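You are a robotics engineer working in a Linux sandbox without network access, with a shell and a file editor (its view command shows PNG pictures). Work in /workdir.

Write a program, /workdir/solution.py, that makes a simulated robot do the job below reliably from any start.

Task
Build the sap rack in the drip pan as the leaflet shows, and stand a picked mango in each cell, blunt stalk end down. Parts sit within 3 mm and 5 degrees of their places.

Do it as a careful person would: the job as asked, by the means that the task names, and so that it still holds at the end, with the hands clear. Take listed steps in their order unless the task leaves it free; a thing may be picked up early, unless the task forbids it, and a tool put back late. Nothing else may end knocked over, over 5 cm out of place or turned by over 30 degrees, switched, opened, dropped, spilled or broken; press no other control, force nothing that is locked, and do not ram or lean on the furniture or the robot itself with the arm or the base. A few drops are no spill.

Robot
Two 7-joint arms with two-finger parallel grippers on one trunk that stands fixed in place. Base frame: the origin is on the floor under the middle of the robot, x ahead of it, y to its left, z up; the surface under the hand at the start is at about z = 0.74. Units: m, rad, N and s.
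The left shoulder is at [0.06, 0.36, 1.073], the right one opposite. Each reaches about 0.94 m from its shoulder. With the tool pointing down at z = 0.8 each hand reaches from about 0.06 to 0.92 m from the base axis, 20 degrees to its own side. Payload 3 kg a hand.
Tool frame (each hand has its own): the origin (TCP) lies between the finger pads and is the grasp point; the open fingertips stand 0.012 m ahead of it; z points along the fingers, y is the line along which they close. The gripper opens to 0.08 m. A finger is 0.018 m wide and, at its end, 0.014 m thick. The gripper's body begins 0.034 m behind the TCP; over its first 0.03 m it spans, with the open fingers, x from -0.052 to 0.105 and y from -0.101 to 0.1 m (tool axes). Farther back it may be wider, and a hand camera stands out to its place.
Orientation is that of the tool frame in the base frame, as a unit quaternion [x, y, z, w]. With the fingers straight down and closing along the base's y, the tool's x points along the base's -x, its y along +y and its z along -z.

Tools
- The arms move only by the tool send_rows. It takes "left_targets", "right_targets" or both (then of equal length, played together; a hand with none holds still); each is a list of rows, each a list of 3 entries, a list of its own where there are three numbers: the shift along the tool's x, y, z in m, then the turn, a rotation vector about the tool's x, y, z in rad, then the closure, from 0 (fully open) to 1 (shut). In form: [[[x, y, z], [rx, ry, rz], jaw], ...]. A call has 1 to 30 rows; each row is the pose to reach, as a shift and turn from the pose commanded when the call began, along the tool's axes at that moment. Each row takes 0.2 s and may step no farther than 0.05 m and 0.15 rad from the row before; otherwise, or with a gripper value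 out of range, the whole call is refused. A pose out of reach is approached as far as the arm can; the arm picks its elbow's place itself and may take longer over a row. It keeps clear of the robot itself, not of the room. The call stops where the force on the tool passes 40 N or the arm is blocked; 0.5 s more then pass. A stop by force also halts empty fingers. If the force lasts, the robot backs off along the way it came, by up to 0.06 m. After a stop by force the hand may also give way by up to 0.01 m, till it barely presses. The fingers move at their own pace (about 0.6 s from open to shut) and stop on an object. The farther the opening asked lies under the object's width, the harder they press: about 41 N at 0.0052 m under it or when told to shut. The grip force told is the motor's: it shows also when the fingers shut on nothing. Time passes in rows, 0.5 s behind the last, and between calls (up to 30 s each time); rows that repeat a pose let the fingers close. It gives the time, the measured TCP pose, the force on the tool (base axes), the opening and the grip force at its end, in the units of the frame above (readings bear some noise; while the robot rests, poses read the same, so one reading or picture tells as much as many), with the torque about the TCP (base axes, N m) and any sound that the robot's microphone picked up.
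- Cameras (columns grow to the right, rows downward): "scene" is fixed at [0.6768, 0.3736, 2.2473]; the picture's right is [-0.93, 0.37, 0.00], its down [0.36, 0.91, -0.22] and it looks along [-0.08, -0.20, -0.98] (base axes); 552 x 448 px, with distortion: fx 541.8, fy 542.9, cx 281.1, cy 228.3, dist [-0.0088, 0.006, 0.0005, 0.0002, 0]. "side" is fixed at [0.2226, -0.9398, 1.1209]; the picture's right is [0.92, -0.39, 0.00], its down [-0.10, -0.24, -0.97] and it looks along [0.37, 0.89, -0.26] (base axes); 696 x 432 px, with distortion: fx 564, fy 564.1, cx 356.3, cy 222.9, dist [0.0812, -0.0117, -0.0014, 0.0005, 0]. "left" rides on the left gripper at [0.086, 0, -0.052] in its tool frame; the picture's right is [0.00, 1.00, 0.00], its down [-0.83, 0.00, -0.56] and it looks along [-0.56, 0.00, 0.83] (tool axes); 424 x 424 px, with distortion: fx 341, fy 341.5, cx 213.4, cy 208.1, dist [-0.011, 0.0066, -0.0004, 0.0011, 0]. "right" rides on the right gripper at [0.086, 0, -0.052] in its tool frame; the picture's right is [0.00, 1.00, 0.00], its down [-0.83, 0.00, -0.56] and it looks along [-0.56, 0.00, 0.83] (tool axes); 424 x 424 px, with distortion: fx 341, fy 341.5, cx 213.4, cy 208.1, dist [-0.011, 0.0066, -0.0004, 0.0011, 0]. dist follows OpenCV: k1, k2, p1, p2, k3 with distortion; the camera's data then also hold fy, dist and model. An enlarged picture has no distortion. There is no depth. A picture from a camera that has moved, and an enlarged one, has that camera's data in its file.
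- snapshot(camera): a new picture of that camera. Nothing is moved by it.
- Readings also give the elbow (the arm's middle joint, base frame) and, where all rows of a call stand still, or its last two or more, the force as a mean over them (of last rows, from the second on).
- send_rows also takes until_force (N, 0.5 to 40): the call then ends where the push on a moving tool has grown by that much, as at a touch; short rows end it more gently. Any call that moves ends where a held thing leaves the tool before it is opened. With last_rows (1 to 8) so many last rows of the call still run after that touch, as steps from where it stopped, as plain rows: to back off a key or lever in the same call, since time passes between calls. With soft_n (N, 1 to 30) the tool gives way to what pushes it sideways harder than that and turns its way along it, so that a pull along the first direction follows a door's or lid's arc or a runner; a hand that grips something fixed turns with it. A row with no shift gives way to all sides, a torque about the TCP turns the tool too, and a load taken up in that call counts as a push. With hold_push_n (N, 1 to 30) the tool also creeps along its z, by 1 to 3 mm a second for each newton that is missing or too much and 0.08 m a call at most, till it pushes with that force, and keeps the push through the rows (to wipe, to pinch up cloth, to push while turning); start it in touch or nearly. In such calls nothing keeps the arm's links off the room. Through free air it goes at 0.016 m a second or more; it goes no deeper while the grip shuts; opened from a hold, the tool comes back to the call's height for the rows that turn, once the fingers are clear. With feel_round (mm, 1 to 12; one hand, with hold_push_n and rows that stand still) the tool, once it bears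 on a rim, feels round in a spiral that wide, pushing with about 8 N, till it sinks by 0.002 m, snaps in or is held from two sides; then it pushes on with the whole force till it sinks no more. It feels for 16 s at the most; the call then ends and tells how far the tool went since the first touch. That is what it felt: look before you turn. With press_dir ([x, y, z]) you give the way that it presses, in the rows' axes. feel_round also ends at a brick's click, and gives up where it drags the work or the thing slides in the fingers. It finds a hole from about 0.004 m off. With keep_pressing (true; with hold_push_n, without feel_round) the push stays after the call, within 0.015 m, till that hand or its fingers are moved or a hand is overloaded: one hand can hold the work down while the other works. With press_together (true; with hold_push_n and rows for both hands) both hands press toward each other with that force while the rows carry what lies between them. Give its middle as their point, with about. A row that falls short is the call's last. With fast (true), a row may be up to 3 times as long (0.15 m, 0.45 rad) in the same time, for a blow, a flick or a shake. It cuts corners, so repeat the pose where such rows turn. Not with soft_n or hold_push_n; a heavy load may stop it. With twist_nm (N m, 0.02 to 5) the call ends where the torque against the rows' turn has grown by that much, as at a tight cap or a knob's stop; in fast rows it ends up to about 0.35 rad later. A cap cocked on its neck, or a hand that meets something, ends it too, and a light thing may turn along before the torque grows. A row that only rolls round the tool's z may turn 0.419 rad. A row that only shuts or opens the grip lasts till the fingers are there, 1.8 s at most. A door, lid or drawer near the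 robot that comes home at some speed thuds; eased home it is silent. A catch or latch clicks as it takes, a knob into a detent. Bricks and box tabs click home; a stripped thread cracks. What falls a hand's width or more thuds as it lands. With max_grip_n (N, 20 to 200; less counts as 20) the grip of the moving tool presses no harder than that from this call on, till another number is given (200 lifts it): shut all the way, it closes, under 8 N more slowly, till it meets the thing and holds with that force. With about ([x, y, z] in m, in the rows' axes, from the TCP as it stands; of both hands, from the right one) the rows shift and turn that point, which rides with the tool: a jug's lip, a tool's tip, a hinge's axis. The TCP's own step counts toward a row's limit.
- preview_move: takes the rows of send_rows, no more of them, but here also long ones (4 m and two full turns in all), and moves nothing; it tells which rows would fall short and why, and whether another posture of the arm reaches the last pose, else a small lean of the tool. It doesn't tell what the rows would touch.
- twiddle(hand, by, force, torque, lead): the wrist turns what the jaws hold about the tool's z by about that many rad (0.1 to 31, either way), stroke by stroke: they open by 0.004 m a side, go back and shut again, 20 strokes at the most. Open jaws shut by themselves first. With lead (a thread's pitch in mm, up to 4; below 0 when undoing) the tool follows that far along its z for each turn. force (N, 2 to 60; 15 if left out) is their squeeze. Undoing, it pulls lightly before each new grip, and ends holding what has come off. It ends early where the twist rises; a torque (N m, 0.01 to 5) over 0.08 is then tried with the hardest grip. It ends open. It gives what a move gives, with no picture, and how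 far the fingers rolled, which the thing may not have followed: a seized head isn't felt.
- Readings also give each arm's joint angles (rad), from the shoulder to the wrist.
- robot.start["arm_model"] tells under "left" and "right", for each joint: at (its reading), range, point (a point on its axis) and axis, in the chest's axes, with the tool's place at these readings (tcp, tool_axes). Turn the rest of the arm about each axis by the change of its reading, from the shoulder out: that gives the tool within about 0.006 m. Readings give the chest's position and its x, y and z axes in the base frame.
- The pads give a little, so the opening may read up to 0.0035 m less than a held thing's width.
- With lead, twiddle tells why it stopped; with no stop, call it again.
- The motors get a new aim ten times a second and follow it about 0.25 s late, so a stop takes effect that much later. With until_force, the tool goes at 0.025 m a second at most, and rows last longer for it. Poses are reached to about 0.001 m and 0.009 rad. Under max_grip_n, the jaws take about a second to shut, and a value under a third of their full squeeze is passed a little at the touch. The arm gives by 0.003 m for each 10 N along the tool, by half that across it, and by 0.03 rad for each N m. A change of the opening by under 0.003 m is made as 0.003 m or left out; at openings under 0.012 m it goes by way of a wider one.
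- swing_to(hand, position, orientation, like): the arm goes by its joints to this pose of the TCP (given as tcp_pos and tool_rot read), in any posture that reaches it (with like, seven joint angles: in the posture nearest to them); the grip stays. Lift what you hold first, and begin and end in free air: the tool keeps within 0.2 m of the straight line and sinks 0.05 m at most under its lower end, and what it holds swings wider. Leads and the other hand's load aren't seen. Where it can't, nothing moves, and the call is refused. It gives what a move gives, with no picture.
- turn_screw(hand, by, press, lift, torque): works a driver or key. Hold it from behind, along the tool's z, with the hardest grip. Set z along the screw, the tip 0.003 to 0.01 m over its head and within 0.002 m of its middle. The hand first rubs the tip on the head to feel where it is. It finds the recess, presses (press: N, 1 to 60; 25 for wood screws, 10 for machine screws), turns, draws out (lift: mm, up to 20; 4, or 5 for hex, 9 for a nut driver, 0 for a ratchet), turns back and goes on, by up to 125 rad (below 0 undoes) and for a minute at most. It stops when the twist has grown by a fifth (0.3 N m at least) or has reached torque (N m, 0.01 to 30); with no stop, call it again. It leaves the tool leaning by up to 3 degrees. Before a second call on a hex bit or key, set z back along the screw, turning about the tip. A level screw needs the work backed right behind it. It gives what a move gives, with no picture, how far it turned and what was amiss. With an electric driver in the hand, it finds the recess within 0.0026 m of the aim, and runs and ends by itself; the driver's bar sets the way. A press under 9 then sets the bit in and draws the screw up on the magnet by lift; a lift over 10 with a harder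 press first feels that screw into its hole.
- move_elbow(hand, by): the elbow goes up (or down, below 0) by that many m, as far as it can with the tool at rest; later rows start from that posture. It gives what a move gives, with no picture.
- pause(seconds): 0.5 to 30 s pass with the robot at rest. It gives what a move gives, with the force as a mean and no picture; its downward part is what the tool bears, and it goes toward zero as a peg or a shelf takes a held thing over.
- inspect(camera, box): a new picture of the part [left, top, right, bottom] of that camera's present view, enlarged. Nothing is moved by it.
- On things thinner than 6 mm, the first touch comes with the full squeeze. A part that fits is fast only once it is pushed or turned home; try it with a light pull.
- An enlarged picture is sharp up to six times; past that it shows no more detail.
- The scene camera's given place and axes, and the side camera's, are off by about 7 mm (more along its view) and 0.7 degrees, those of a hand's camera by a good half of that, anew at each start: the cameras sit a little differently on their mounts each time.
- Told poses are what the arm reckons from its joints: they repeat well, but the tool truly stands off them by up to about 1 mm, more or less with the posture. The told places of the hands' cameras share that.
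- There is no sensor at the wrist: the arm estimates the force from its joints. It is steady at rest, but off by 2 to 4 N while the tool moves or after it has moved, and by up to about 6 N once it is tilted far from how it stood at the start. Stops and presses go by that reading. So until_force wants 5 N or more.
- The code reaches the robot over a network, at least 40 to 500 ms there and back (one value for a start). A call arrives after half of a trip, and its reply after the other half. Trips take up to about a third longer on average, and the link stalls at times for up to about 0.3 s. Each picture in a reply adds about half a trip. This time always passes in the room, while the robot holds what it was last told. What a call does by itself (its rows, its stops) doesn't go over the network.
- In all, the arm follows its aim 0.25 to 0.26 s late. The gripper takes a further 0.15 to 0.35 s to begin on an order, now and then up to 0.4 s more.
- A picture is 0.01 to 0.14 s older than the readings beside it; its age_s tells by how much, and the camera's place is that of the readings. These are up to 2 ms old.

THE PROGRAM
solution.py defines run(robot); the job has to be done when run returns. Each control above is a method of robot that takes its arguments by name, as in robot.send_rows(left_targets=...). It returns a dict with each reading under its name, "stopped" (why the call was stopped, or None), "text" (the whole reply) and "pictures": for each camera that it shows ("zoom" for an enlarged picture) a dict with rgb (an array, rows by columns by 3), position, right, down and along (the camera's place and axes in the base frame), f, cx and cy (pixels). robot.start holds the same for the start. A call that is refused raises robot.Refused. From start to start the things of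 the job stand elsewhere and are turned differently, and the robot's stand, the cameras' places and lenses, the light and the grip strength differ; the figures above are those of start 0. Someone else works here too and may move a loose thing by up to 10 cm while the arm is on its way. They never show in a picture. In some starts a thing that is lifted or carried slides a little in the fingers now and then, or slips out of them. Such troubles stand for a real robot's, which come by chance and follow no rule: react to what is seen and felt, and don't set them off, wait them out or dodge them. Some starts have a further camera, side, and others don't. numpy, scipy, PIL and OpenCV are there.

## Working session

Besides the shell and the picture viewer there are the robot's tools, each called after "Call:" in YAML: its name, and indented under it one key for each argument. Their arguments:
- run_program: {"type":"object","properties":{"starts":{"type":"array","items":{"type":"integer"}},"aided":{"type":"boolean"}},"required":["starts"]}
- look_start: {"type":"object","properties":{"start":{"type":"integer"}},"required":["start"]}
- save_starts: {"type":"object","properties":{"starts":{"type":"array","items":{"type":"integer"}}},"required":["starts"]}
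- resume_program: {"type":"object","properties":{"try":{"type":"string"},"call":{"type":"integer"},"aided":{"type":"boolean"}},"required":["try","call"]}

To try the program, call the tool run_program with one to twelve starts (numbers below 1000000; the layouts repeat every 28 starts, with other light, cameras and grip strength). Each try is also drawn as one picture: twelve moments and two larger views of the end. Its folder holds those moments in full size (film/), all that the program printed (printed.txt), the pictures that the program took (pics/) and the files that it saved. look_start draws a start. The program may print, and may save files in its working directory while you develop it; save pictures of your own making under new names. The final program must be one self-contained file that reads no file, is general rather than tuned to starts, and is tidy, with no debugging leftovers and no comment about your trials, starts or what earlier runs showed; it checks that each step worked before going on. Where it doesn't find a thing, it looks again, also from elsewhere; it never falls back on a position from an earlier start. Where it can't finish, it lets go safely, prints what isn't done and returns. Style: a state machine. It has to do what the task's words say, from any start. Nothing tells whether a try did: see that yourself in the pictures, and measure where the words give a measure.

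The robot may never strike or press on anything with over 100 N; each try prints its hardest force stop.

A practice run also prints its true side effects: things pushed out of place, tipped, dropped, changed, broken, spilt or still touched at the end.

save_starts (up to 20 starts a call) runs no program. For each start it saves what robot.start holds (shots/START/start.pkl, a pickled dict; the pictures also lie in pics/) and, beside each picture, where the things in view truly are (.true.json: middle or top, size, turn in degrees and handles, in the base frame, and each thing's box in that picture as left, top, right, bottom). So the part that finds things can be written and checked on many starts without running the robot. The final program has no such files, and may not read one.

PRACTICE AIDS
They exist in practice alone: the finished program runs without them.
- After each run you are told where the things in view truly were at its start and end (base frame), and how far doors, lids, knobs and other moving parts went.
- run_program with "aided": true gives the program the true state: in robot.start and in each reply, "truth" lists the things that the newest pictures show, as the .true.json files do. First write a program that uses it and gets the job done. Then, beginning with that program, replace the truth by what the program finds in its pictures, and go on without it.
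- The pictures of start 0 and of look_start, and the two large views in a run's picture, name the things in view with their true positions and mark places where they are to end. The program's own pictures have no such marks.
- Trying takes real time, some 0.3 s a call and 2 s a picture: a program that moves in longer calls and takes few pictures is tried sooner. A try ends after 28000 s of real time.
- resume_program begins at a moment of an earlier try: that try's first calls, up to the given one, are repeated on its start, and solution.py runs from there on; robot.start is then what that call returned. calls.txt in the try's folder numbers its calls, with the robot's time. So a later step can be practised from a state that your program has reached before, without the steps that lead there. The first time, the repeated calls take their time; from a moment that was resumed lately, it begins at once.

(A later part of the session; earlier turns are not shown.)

View /tmp/a.png

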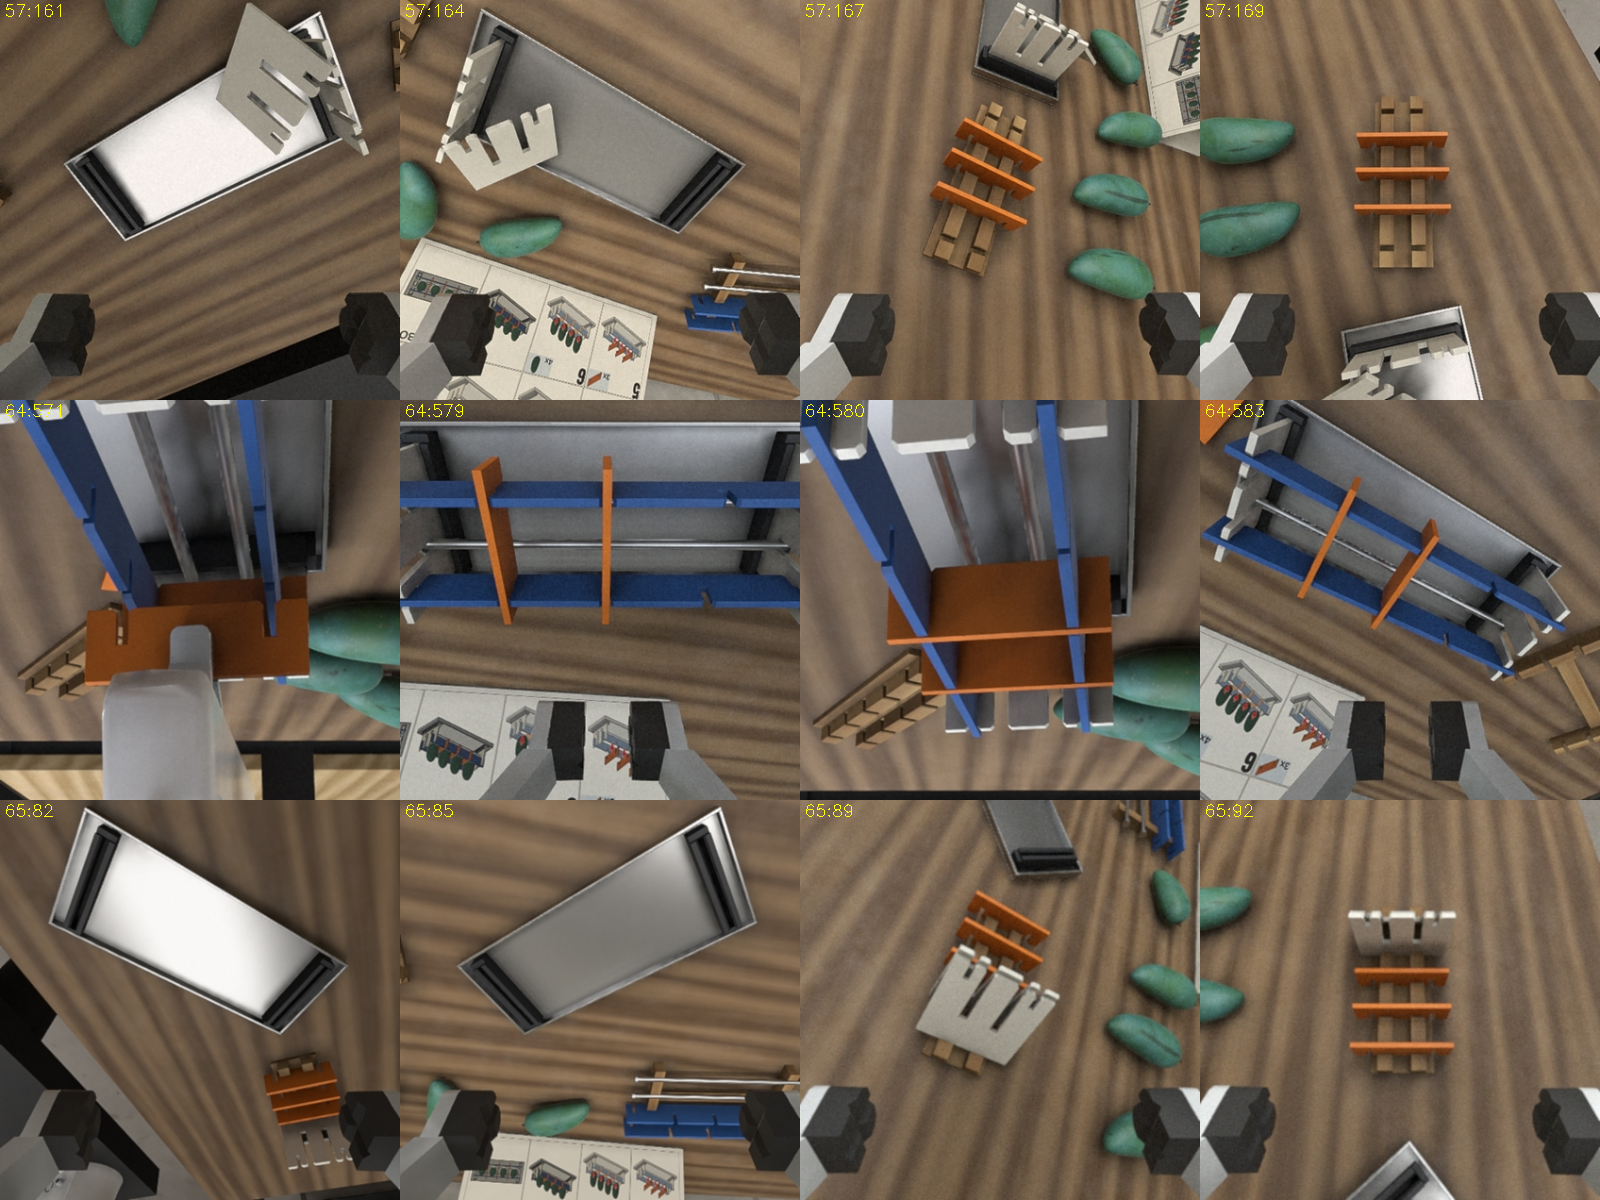

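```bash
cd /workdir; wc -l src/*.py; cat src/f_job.py
```

```text
   100 src/a_head.py
   305 src/b_shapes.py
   470 src/c_vision.py
   300 src/d_arm.py
   411 src/e_room.py
   608 src/f_job.py
  2194 total
# ---------------------------------------------------------------- the job

CERTAIN, SURE, UNSURE, FAINT = 0.55, 0.45, 0.3, 0.15    # shares of a thing's outline that a fit has confirmed
TOUCH = 8                                               # N
IN_STORE = leeway(2, 0.5, 0.3, 1.5, 0.3, 0.5)
IN_RACK = leeway(2, 2, 3, 2, 2, 2)
IN_SLOTS = leeway(0.01, 0.3, 3, 0.01, 2, 0.1)
LYING = leeway(10, 10, 0.5, 0.2, 0.5, 8)
ANYHOW = leeway(5, 5, 5, 10, 10, 10)
UNMOVED = leeway(1.5, 1.5, 0.4, 0.1, 0.1, 0.4)
IN_HAND = {MANGO: leeway(3, 1, 3, 3, 5, 3), ROD: leeway(2, 0.15, 1, 0.01, 2, 0.2)}
BY_ITS_EDGES = leeway(2, 2, 2, 3, 2, 5)
FLAT_IN_HAND = leeway(2, 0.15, 2, 0.3, 2, 0.2)


def seat_of(body):
    """The number of the seat that a thing in the pan's frame sits well in, or None."""
    for seat, frame in enumerate(body.kind.seats):
        middle = body.kind.corners.mean(axis=0)
        off = apply(body.frame, middle) - apply(frame, middle)
        along, across = (body.frame[:3, :2] * frame[:3, :2]).sum(axis=0)
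        if body.kind is MANGO:
            sits = abs(off[:2]).max() < 18 * MM and abs(off[2]) < 12 * MM and along > np.cos(28 * DEG)
        elif body.kind is ROD:
            sits = np.linalg.norm(off) < 4.5 * MM and abs(along) > np.cos(1.4 * DEG)
        else:
            sits = np.linalg.norm(off) < 3 * MM and min(abs(along), abs(across)) > np.cos(4.5 * DEG)
        if sits:
            return seat
    return None


class State(Enum):
    SURVEY = auto()
    CALIBRATE = auto()
    TAKE_STOCK = auto()
    CHOOSE = auto()
    APPROACH = auto()
    GRASP = auto()
    HAND_OVER = auto()
    CARRY = auto()
    INSERT = auto()
    LAY_DOWN = auto()
    RELEASE = auto()
    CHECK = auto()
    INSPECT = auto()
    RECOVER = auto()
    FINISH = auto()
    DONE = auto()


class Job:
    """The state machine. Each state is the method of its name and gives the next state."""
    MOST_SETBACKS, MOST_PLANS = 12, 50

    def __init__(self, robot):
        self.arms = Link(robot).arms
        self.room = Room(self.arms)
        self.plan = self.backdrop = None
        self.views = []
        self.doubtful = []      # loose things that the rack may wall in
        self.amiss = []         # parts that sit badly under others
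        self.calibrated = self.watching = False
        self.setbacks = self.plans = self.failed_inserts = 0

    def run(self):
        state = State.SURVEY
        while state is not State.DONE:
            try:
                state = getattr(self, state.name.lower())()
            except Setback as setback:
                print(f"{state.name.lower()}: {setback}")
                self.setbacks += 1
                state = State.RECOVER if self.setbacks <= self.MOST_SETBACKS else State.FINISH

    @property
    def pan(self):
        return self.room.pan

    @property
    def free_arms(self):
        return [arm for arm in self.arms if not arm.riders]

    def take_turn(self, arm):
        """Get the other arm out of this one's way."""
        self.room.park(arm.other)

    # ------------------------------------------------------------ finding things

    def survey(self):
        """Look the table over from above, from other places after each setback, and find what stands on it."""
        self.views = []
        wander = 0.04 * np.sin(self.setbacks * np.array([2.0, 1.3, 0]))
        spots = [(0.45, 0.36), (0.72, 0.36), (0.72, 0.1), (0.45, 0.1)]
        if len(self.free_arms) == 1:
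            spots += [(0.45, -0.16), (0.72, -0.16)]
        for arm in self.free_arms[::-1]:
            self.take_turn(arm)
            arm.set_opening(arm.WIDE if self.calibrated else arm.HALF_OPEN)
            tools = [arm.aim(turn(y=12 * DEG) @ POINT_DOWN, wander + (x, arm.side * y, TABLE), 0.56) for x, y in spots]
            views = [arm.look() for tool in tools if self.room.visit(arm, [tool])]
            if not views:
                raise Setback(f"the {arm.name} camera can't be brought over the table")
            if not self.calibrated:
                arm.cast = colour_cast([view.picture for view in views])
                for view in views:
                    view.classify()
                find_mount(views)
            self.views += views
        if self.calibrated:
            return State.TAKE_STOCK
        self.room.bodies, table = [], TableMap(self.views)
        for kind in FIXTURES:
            self.find_fixture(kind, table)
        return State.CALIBRATE

    def best_views(self, body, count=2):
        def off_centre(view):
            return np.linalg.norm(view.project(body.corners)[0] - view.centre + (0, 40), axis=1).max()

        return sorted(self.views, key=off_centre)[:count]

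    def lock_on(self, body, views):
        """Fit a thing that is roughly placed on the table. Its parallel edges can be mistaken for each other."""
        search(body, nearby(body, 15 * MM, 6 * DEG, 3 * MM), views, self.room.bodies)
        starts = [body.frame @ shift(x * MM) for x in ((0, -6, 6) if body.kind is PAN else (0,))]
        return best_fit(body, ON_TABLE, starts, views, self.room.bodies)

    def find_fixture(self, kind, table):
        body = Body(kind, np.eye(4))
        body.riders = [Body(part, frame, body) for part, frame in STORES.get(kind, ())]
        yaws = np.arange(*{PAN: (0, 180), LEAFLET: (-120, -60)}.get(kind, (0, 360)), 3) * DEG
        results = []
        for x, y, yaw in table.find(*FOOTPRINTS[kind], 3, yaws, apart=0.02):
            body.frame = level(x, y, TABLE, yaw)
            results.append((self.lock_on(body, self.best_views(body)), body.frame))
        share, body.frame = max(results, key=lambda result: result[0], default=(0, body.frame))
        if share < UNSURE:
            raise Setback(f"the {kind.name} was not found")
        self.room.bodies += [body] + body.riders

    def calibrate(self):
        """Find how each camera sits on its hand, from all round the parts that wait near it."""
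        stores = self.room.all(STAND) + self.room.all(REST)
        for arm in self.arms:
            self.take_turn(arm)
            store = max(stores, key=lambda body: arm.side * body.pose[1, 3])
            views = []
            for roll in (-70, 0, 70):
                tools = [arm.aim(turn(z=(roll + extra) * DEG) @ turn(y=12 * DEG) @ POINT_DOWN,
                                 store.pose[:3, 3] + 0.04 * UP, 0.3) for extra in (0, -0.4 * roll)]
                if any(self.room.visit(arm, [tool]) for tool in tools):
                    views.append(arm.look())
            if not views:
                raise Setback(f"the {arm.name} camera can't be brought over the {store.kind.name}")
            for reaches in (COARSE, ROUGH, ROUGH, ROUGH):
                search(store, nearby(store, 8 * MM, 2 * DEG, 2 * MM), views, self.room.bodies)
                if fit({store: ON_TABLE}, views, self.room.bodies, reaches, calibrate=True)[store] > 0.7:
                    break
            views += [view for view in self.views if view.arm is arm]
            shares = fit({store: ON_TABLE, self.pan: ON_TABLE}, views, self.room.bodies, calibrate=True)
            if shares[store] < SURE:
                raise Setback(f"the {arm.name} camera could not be calibrated")
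        self.calibrated = True
        return State.TAKE_STOCK

    def take_stock(self):
        """Find everything in the survey's views: where it was before or, failing that, where it can have got to."""
        room, table = self.room, TableMap(self.views)
< truncated lines 225-357 >
...""
        before = body.frame
        if body.kind is MANGO:
            freedom, places = ANYHOW, leaning(body)
        elif body.kind is ROD:
            freedom, places = IN_SLOTS, slid(body, body.pose, 0, 35 * MM, 13 * DEG)
        else:
            freedom, places = IN_RACK, slid(body, body.pose, 15 * MM, 20 * MM, 9 * DEG)
        share = trace(body, freedom, places, views, self.room.bodies)
        if share > SURE:
            body.seat = seat_of(body)
        else:
            body.frame = before
        if body.seat is not None and body.kind is not MANGO:
            body.frame = body.kind.seats[body.seat]
        return share

    def confirm(self, body, freedom, views):
        """Fit a thing to new pictures; it has to be about where it was thought to be."""
        before = body.frame
        if fit({body: freedom}, views, self.room.bodies)[body] < (UNSURE + SURE) / 2:
            body.frame = before
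            raise Setback(f"the {body.kind.name} is not where it was")
        for view in views:
            view.told = view.tool

    # ------------------------------------------------------------ planning

    def choose(self):
        """Plan the next step of the leaflet; but first deal with what is held, has fallen or would be walled in."""
        room, self.plan = self.room, None
        self.plans += 1
        kinds = room.steps_left()
        if not kinds:
            return State.INSPECT
        if self.plans > self.MOST_PLANS:
            return State.FINISH
        for body in [body for arm in self.arms for body in arm.riders]:
            if body.kind is kinds[0] and self.failed_inserts < 2:
                self.plan = room.next_move(body.kind)
            self.plan = (self.plan or room.detour(body, room.free_seats(body.kind))
                         or room.plan(body, room.spare_places(body)))
            if not self.plan and body.kind not in FLAT_PARTS:
                raise Setback(f"there is no way to put the {body.kind.name} down")
            return State.CARRY if self.plan else State.HAND_OVER
        fallen = sorted((body for kind in FLAT_PARTS for body in room.all(kind) if body.base is None),
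                        key=lambda body: -body.corners[:, 2].mean())
        self.plan = next(filter(None, map(room.rescue, fallen)), None)
        if self.plan:
            return State.APPROACH
        if not room.loose(kinds[0]):
            raise Setback(f"one {kinds[0].name} is missing")
        self.doubtful = [body for body in self.doubtful if body.kind in kinds[1:]
                         and room.cost_to_seat(body, room.free_seats(body.kind)) > 2 * AWKWARD]
        detours = (room.detour(body, room.free_seats(body.kind)) for body in self.doubtful)
        self.plan = next(filter(None, detours), None) or room.next_move(kinds[0])
        if not self.plan:
            raise Setback(f"there is no way to bring the next {kinds[0].name} to the rack")
        return State.APPROACH

    # ------------------------------------------------------------ taking a thing

    def approach(self):
        """Come down over the thing, measuring it on the way. If it lies otherwise than planned, plan anew."""
        arm, body, grip = self.plan.arm, self.plan.body, self.plan.grip
        planned = body.pose
        self.take_turn(arm)
        arm.set_opening(grip.width + grip.play)
        self.room.travel(arm, self.plan.over_thing)
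        for height in (HOVER, 0.05):
            arm.glide(grip.on(body, height))
            self.measure_target(body, [arm.look((body.base or body).corners)])
            distance, angle = gap(planned, body.pose)
            if distance > 10 * MM or angle > 10 * DEG or not arm.reaches(grip.on(body)):
                arm.glide(shift(z=HOVER - height) @ arm.pose)
                return State.CHOOSE
        return State.GRASP

    def measure_target(self, body, views):
        scene = self.room.bodies
        if body.base:
            self.confirm(body.base, ON_TABLE, views)
        if body.base and body.kind is ROD:
            if body.base is not self.pan:   # in the rack, it shows no more from above than the slots tell
                fit({body: IN_STORE}, views, scene, FINE)
        elif body.base and body.base is not self.pan:
            if self.find_in_slot(body, views) < CERTAIN:
                raise Setback(f"the {body.kind.name} is not in its slot")
        elif body.kind in FLAT_PARTS:
            self.confirm(body, IN_RACK if body.base else ANYHOW, views)
        elif body.base or body.pose[2, 3] > TABLE + 0.03:
            self.confirm(body, ANYHOW, views)
        else:
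            if body.kind is MANGO and fit({body: LYING}, views, scene)[body] < 0.7:
                self.identify(body, views)
            self.confirm(body, LYING, views)

    def grasp(self):
        """Close the fingers on the thing and lift it straight out."""
        arm, body, grip = self.plan.arm, self.plan.body, self.plan.grip
        tool, lifted, near, high = (grip.on(body, height) for height in (0, 0.025, 0.04, HOVER))
        arm.settle(near)
        arm.glide(tool, 5 * MM, until_force=TOUCH)
        arm.settle(tool)
        arm.take(body, grip)
        self.failed_inserts = 0
        arm.glide(lifted, 5 * MM, until_force=2 * TOUCH)
        arm.glide(high)
        return State.CARRY if self.plan.goal else State.HAND_OVER

    def hand_over(self):
        """Pass a part that can't be put anywhere as it is held to the other hand, which takes it by its faces."""
        (body,) = [body for arm in self.arms for body in arm.riders]
        giver, taker, grip = body.base, body.base.other, self.room.second_grip(body)
        self.take_turn(giver)
        taker.set_opening(grip.width + 2 * grip.play)
        self.room.meet(body, grip)
        for back in (HOVER, 0.05):
            taker.glide(grip.on(body) @ shift(z=-back), 0.01)
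            places = slid(body, giver.pose, 10 * MM, 5 * MM, 30 * DEG)
            if not giver.holds or trace(body, BY_ITS_EDGES, places, [taker.look()], self.room.bodies) < UNSURE:
                raise Setback(f"the {body.kind.name} is not seen in the {giver.name} hand")
        taker.settle(grip.on(body) @ shift(z=-0.03))
        taker.glide(grip.on(body), 5 * MM, until_force=TOUCH)
        taker.take(body, grip)
        self.failed_inserts = 0
        self.withdraw(giver)
        return State.CHOOSE

    # ------------------------------------------------------------ placing it

    def tool_at_goal(self, height=0.0):
        return shift(z=height) @ self.plan.goal.pose @ inverse(self.plan.body.frame)

    def look_at_load(self):
        """Pictures of the thing in the hand and of its goal, from that hand and from the watching one."""
        arm, body, goal = self.plan.arm, self.plan.body, self.plan.goal
        views = [arm.look()]
        if self.watching:
            views.append(arm.other.look(np.r_[body.corners, apply(goal.pose, body.kind.corners)], 0.04))
        return views

    def telling(self, views):
        """A rod mirrors what is round it: its outline shows only in how it changes the watcher's picture."""
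        if self.plan.body.kind is not ROD:
            return views
        return [view.changes(self.backdrop) for view in views if view.arm is not self.plan.arm]

    def keep_hold(self):
        arm, body = self.plan.arm, self.plan.body
        if not arm.holds:
            raise Setback(f"the {body.kind.name} has slipped out of the fingers")
        if body.kind is MANGO:
            arm.tighten()

    def measure_load(self):
        """Find how the thing lies in the fingers, and where its goal is."""
        arm, body, goal = self.plan.arm, self.plan.body, self.plan.goal
        self.keep_hold()
        views = self.look_at_load()
        if goal.base.pieces() and (self.watching or body.kind is not MANGO):
            self.confirm(goal.base, UNMOVED, views)
        views = self.telling(views)
        load = Body(GRIPPED_MANGO if body.kind is MANGO else body.kind, body.frame, arm)
        scene = [other for other in self.room.bodies if other is not body]
        places = slid(load, arm.pose, 20 * MM, 15 * MM, (81 if body.kind is MANGO else 45) * DEG)
        if views and trace(load, IN_HAND.get(body.kind, FLAT_IN_HAND), places, views, scene) > UNSURE:
            body.frame = load.frame

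    def carry(self):
        """Bring the thing over its goal. If it has shifted in the fingers, plan anew."""
        arm, body, goal = self.plan.arm, self.plan.body, self.plan.goal
        self.keep_hold()
        self.take_turn(arm)
        self.room.travel(arm, self.plan.over_goal)
        arm.glide(self.tool_at_goal(HOVER))
        if goal.base is None:
            return State.LAY_DOWN
        self.watching = self.room.watch(arm, apply(goal.pose, body.kind.corners).mean(axis=0))
        if body.kind is ROD:
            self.backdrop = self.look_at_load()[-1]
            return State.INSERT
        self.measure_load()
        distance, angle = gap(inverse(body.frame), self.plan.grip.frame)
        return State.CHOOSE if distance > 5 * MM or angle > 5 * DEG else State.INSERT

    def insert(self):
        """Lower the thing into its place; where it lands on an edge, try again a little aside."""
        arm, body, goal = self.plan.arm, self.plan.body, self.plan.goal
        entry = body.kind.entry
        self.failed_inserts += 1
        for aside in (0, 1, -1, 2, -2):
            arm.glide(self.tool_at_goal(entry + 8 * MM))
            self.measure_load()
            place = goal.pose @ shift(aside * MM * (body.kind is not MANGO))
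            arm.settle(shift(z=entry + 4 * MM) @ place @ inverse(body.frame))
            way = [place @ step for step in body.kind.way_in if goal.base is self.pan]
            if all(map(self.lower, way + [shift(z=-0.7 * MM) @ place])):
                return State.RELEASE
            arm.glide(shift(z=0.01) @ arm.pose, 5 * MM)
        raise Setback(f"the {body.kind.name} does not go into its place")

    def lower(self, place):
        """Lead the load to this pose till it meets something. Gives whether it got down far enough."""
        arm, body = self.plan.arm, self.plan.body
        arm.line(place @ inverse(body.frame), 2.5 * MM, until_force=TOUCH)
        return body.pose[2, 3] - place[2, 3] < (7 if body.kind is MANGO else 2.7) * MM

    def lay_down(self):
        """Lower a mango onto the table. If it hangs tilted, the table turns it back between the fingers."""
        arm, tool = self.plan.arm, self.tool_at_goal()
        self.keep_hold()
        arm.line(shift(z=-2 * MM) @ tool, 5 * MM, until_force=TOUCH)
        if gap(arm.pose, tool)[0] > 16 * MM:
            raise Setback("the mango does not come to lie on the table")
        return State.RELEASE

    def release(self):
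        """Open the fingers and draw them straight up."""
        arm, body, goal = self.plan.arm, self.plan.body, self.plan.goal
        body.rebase(goal.base)
        body.seat = goal.seat
        self.doubtful = [other for other in self.doubtful if other is not body]
        if goal.seat is None or body.kind is not MANGO:
            body.pose = goal.resting
        arm.set_opening(arm.opening + 0.01)
        arm.glide(shift(z=0.04) @ arm.pose, 5 * MM, until_force=TOUCH)
        arm.glide(shift(z=HOVER - 0.04) @ arm.pose)
        return State.CHECK if goal.base is self.pan else State.CHOOSE

    def check(self):
        """See that the thing sits in its seat. If it sits badly, it counts as loose and is taken again."""
        arm, body = self.plan.arm, self.plan.body
        views = self.look_at_load()
        self.take_turn(arm)
        if self.room.overlook(arm, self.pan):
            views.insert(0, arm.look())
        self.confirm(self.pan, UNMOVED, views)
        views = self.telling(views)
        if views and self.review(body, views) < UNSURE:
            body.seat = None
            raise Setback(f"the {body.kind.name} is not seen in its place")
        return State.CHOOSE

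    # ------------------------------------------------------------ trouble and the end

    def inspect(self):
        """See that all still sits as it should."""
        self.examine_rack(self.close_views(self.pan))
        if any(self.room.missing(kind) for kind in LEAFLET_ORDER):
            raise Setback("something has left the rack")
        return State.CHOOSE if self.room.steps_left() else State.FINISH

    def recover(self):
        """Back away from the trouble, so as to look at everything anew."""
        if self.plan:
            self.plan.arm.grudges += [(posture, 2) for posture in (self.plan.over_thing, self.plan.over_goal)
                                      if posture is not None]
            self.plan = None
        for arm in self.arms:
            self.withdraw(arm)
        return State.SURVEY

    def withdraw(self, arm):
        """Forget a load that is gone, let go of anything else, and get clear of the other hand and the things."""
        if arm.riders and not arm.holds:
            self.room.forget(*arm.riders)
        if not arm.riders and arm.squeeze > 1.5:
            arm.set_opening(arm.opening + 0.01)
        if not arm.riders and gap(arm.pose, arm.other.pose)[0] < 1.2 * HOVER:
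            arm.line(arm.pose @ shift(z=-HOVER), 0.01, until_force=2 * TOUCH)
        rise = TABLE + 0.24 - arm.pose[2, 3]
        if rise > 0.01:
            arm.line(shift(z=min(rise, HOVER)) @ arm.pose, 0.01, until_force=2 * TOUCH)

    def set_down(self, arm, body):
        """Let go of a load once it rests on something: in a spare place, or anywhere on the table."""
        room = self.room
        self.take_turn(arm)
        plan = room.plan(body, room.spare_places(body))
        spare = [shift(z=HOVER) @ plan.goal.pose @ inverse(body.frame)] if plan else []
        anywhere = [pose(arm.pose[:3, :3], (x, y, TABLE + 2 * HOVER)) for x, y in room.free_spots(body)]
        any(room.visit(arm, tools) for tools in (spare, anywhere) if tools)
        drop = body.corners[:, 2].min() - TABLE + 0.02
        if not arm.line(shift(z=-drop) @ arm.pose, 5 * MM, until_force=TOUCH):
            raise Setback(f"there is nothing to set the {body.kind.name} down on")
        body.rebase(None)
        self.withdraw(arm)

    def finish(self):
        """Leave the hands empty and clear, and tell what is not done."""
        for arm in self.arms:
            with suppress(Setback):
                self.withdraw(arm)
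                for body in list(arm.riders):
                    self.set_down(arm, body)
        for arm in self.arms:
            with suppress(Setback):
                self.room.park(arm)
        undone = [kind.name for kind in LEAFLET_ORDER for _ in self.room.free_seats(kind)]
        undone += [body.kind.name for body in self.amiss]
        print(f"Not seen in place: {', '.join(undone)}." if undone else "The rack is built and the mangoes stand in it.")
        return State.DONE


def run(robot):
    Job(robot).run()
```

```bash
cd /workdir; sed -n 160,305p src/f_job.py
```

```text
            views += [view for view in self.views if view.arm is arm]
            shares = fit({store: ON_TABLE, self.pan: ON_TABLE}, views, self.room.bodies, calibrate=True)
            if shares[store] < SURE:
                raise Setback(f"the {arm.name} camera could not be calibrated")
        self.calibrated = True
        return State.TAKE_STOCK

    def take_stock(self):
        """Find everything in the survey's views: where it was before or, failing that, where it can have got to."""
        room, table = self.room, TableMap(self.views)
        for kind in FIXTURES:
            self.follow_fixture(*room.all(kind))
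        rack_views = self.close_views(self.pan)
        self.examine_rack(rack_views)
        for body in [body for kind in LEAFLET_ORDER for body in room.loose(kind)]:
            if body.base is None or (body.base not in self.arms + [self.pan]
                                     and self.find_in_slot(body, self.best_views(body)) < SURE):
                room.forget(body)
        self.find_mangoes(table, (0,))
        self.find_in_rack(rack_views)
        for kind in filter(room.missing, LEAFLET_ORDER[:-1]):
            self.find_parts(kind, rack_views + self.close_views(room.store_of(kind)))
        self.find_rods(table)
        self.find_mangoes(table, (0.09, 0.06, 0.03))
        self.doubtful = [body for kind in LEAFLET_ORDER for body in room.loose(kind)]
        return State.CHOOSE

    def follow_fixture(self, body):
        """Find a thing again that may have been pushed aside. An empty store can't be told from the table."""
        if not body.pieces():
            return
        before = body.frame
        results = [(self.lock_on(body, self.best_views(body)), body.frame)]
        if results[0][0] < SURE:
            body.frame = before
            search(body, nearby(body, 0.13, 45 * DEG, 8 * MM), self.best_views(body), self.room.bodies)
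            results.append((self.lock_on(body, self.best_views(body)), body.frame))
        share, body.frame = max(results, key=lambda result: result[0])
        if share < UNSURE:
            body.frame = before
            if body.kind not in STORES:
                raise Setback(f"the {body.kind.name} was not found")

    def find_in_slot(self, body, views):
        """Measure a part in its slot of a store, and give the share."""
        places = slid(body, body.pose, 45 * MM, 0, 0) if body.kind is ROD else rocked(body)
        return trace(body, IN_STORE, places, views, self.room.bodies)

    def find_parts(self, kind, close_views):
        """Find missing parts in the slots of their store or, with more proof, wherever they have fallen."""
        room, leaflet = self.room, self.room.all(LEAFLET)[0]
        while room.missing(kind):
            found = []
            for frame in room.empty_slots(kind):
                body = Body(kind, frame, room.store_of(kind))
                share = self.find_in_slot(body, self.best_views(body) + close_views)
                if share > SURE:
                    found.append((share + 0.1, body))
            for frame in Hunt(kind, self.views + close_views, room.all(kind)).best(5) if kind in FLAT_PARTS else ():
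                body = Body(kind, frame)
                share = fit({body: ANYHOW}, self.best_views(body) + close_views, room.bodies)[body]
                body.frame = shift(z=max(TABLE - body.corners[:, 2].min(), 0)) @ body.frame
                if share > CERTAIN and distances(body.corners.mean(axis=0)[None], 0, leaflet.slabs, floor=0) > 0.01:
                    found.append((share, body))
            if not found:
                return
            room.add(max(found, key=lambda result: result[0])[1])

    def unclaimed(self, places, height):
        """Those places on the table's map that no known thing takes up."""
        return ((x, y, yaw) for x, y, yaw in places
                if distances(np.array([[x, y, TABLE + height]]), 0, self.room.slabs(), floor=0) > 0.01)

    def find_rods(self, table):
        """Find rods that have rolled off onto the table."""
        places = table.find(*FOOTPRINTS[ROD], 8, np.arange(0, 180, 2) * DEG) if self.room.missing(ROD) else []
        for x, y, yaw in self.unclaimed(places, 7 * MM):
            body = Body(ROD, level(x, y, TABLE + 7 * MM, yaw))
            if self.room.missing(ROD) and self.lock_on(body, self.best_views(body)) > SURE:
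                self.room.add(body)

    def find_in_rack(self, views):
        """Find what has fallen into a seat of the step at hand."""
        room = self.room
        for kind in room.steps_left()[:1]:
            for seat in room.free_seats(kind):
                body = Body(kind, kind.seats[seat], self.pan)
                if kind is MANGO and room.missing(kind):
                    best_fit(body, ANYHOW, [goal.frame for goal in room.seat_goals(kind, [seat])[::2]],
                             views, room.bodies)
                if room.missing(kind) and self.review(body, views) > SURE:
                    room.add(body)

    def find_mangoes(self, table, rises):
        """Find the mangoes that lie on the table or, having fallen on something, so far above it."""
        footprint, height = FOOTPRINTS[MANGO]
        for rise in rises:
            for x, y, yaw in self.unclaimed(table.find(footprint, height + rise, 12, np.arange(0, 180, 10) * DEG),
                                            height + rise):
                if not self.room.missing(MANGO):
                    return
                body = Body(MANGO, shift(z=rise) @ lying_mango(x, y, yaw, False))
                if self.identify(body, self.best_views(body), tilted=rise > 0) > SURE:
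                    self.room.add(body)

    def identify(self, mango, views, tilted=False):
        """Find which way round a mango lies, near where it is thought to be. Gives the share."""
        scene, start, starts = self.room.bodies, mango.frame, []
        for end, flipped in product((0, np.pi), (False, True)):
            mango.frame = lying_mango(*start[:2, 3], heading(start) + end, flipped)
            frames, shifts, blur = nearby(mango, 24 * MM, 20 * DEG, 4 * MM)
            if tilted:
                frames = [pose(frame[:3, :3], start[:3, 3]) @ turn(y=pitch)
                          for frame in frames[::2] for pitch in span(75 * DEG, 15 * DEG)]
                shifts = grid(*[span(18 * MM, 6 * MM)] * 3)
            search(mango, (frames, shifts, blur), views, scene)
            starts.append(mango.frame)
        return best_fit(mango, ANYHOW if tilted else LYING, starts, views, scene)

    def close_views(self, body):
        """Views of the pan or a store from over each of its two sides, by the hand that is free and nearest."""
        arm = max(self.free_arms, key=lambda arm: arm.side * body.pose[1, 3])
        self.take_turn(arm)
        arm.set_opening(arm.WIDE)
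        return [arm.look() for side in (-1, 1) if self.room.overlook(arm, body, side)]

    def examine_rack(self, views):
        """Measure the pan and what is in it, but for the rods that were seen to go in: they hardly show."""
        room, self.amiss = self.room, []
        if not views or self.lock_on(self.pan, views) < SURE:
            raise Setback("the drip pan is not seen where it was")
        for body in [body for body in self.pan.riders if body.kind is not ROD or body.seat is None]:
            seat, frame = body.seat, body.frame
            gone = self.review(body, views) < (UNSURE if seat is None else FAINT)
            if seat is not None and room.locked(body.kind):
                if gone or body.seat is None:
                    self.amiss.append(body)
                body.seat, body.frame = seat, frame
            elif gone:
                room.forget(body)

    def review(self, body, views):
        """Measure a thing in the rack, and give the share. Only a clear sight changes what is thought of it."""
        before = body.frame
        if body.kind is MANGO:
            freedom, places = ANYHOW, leaning(body)
```

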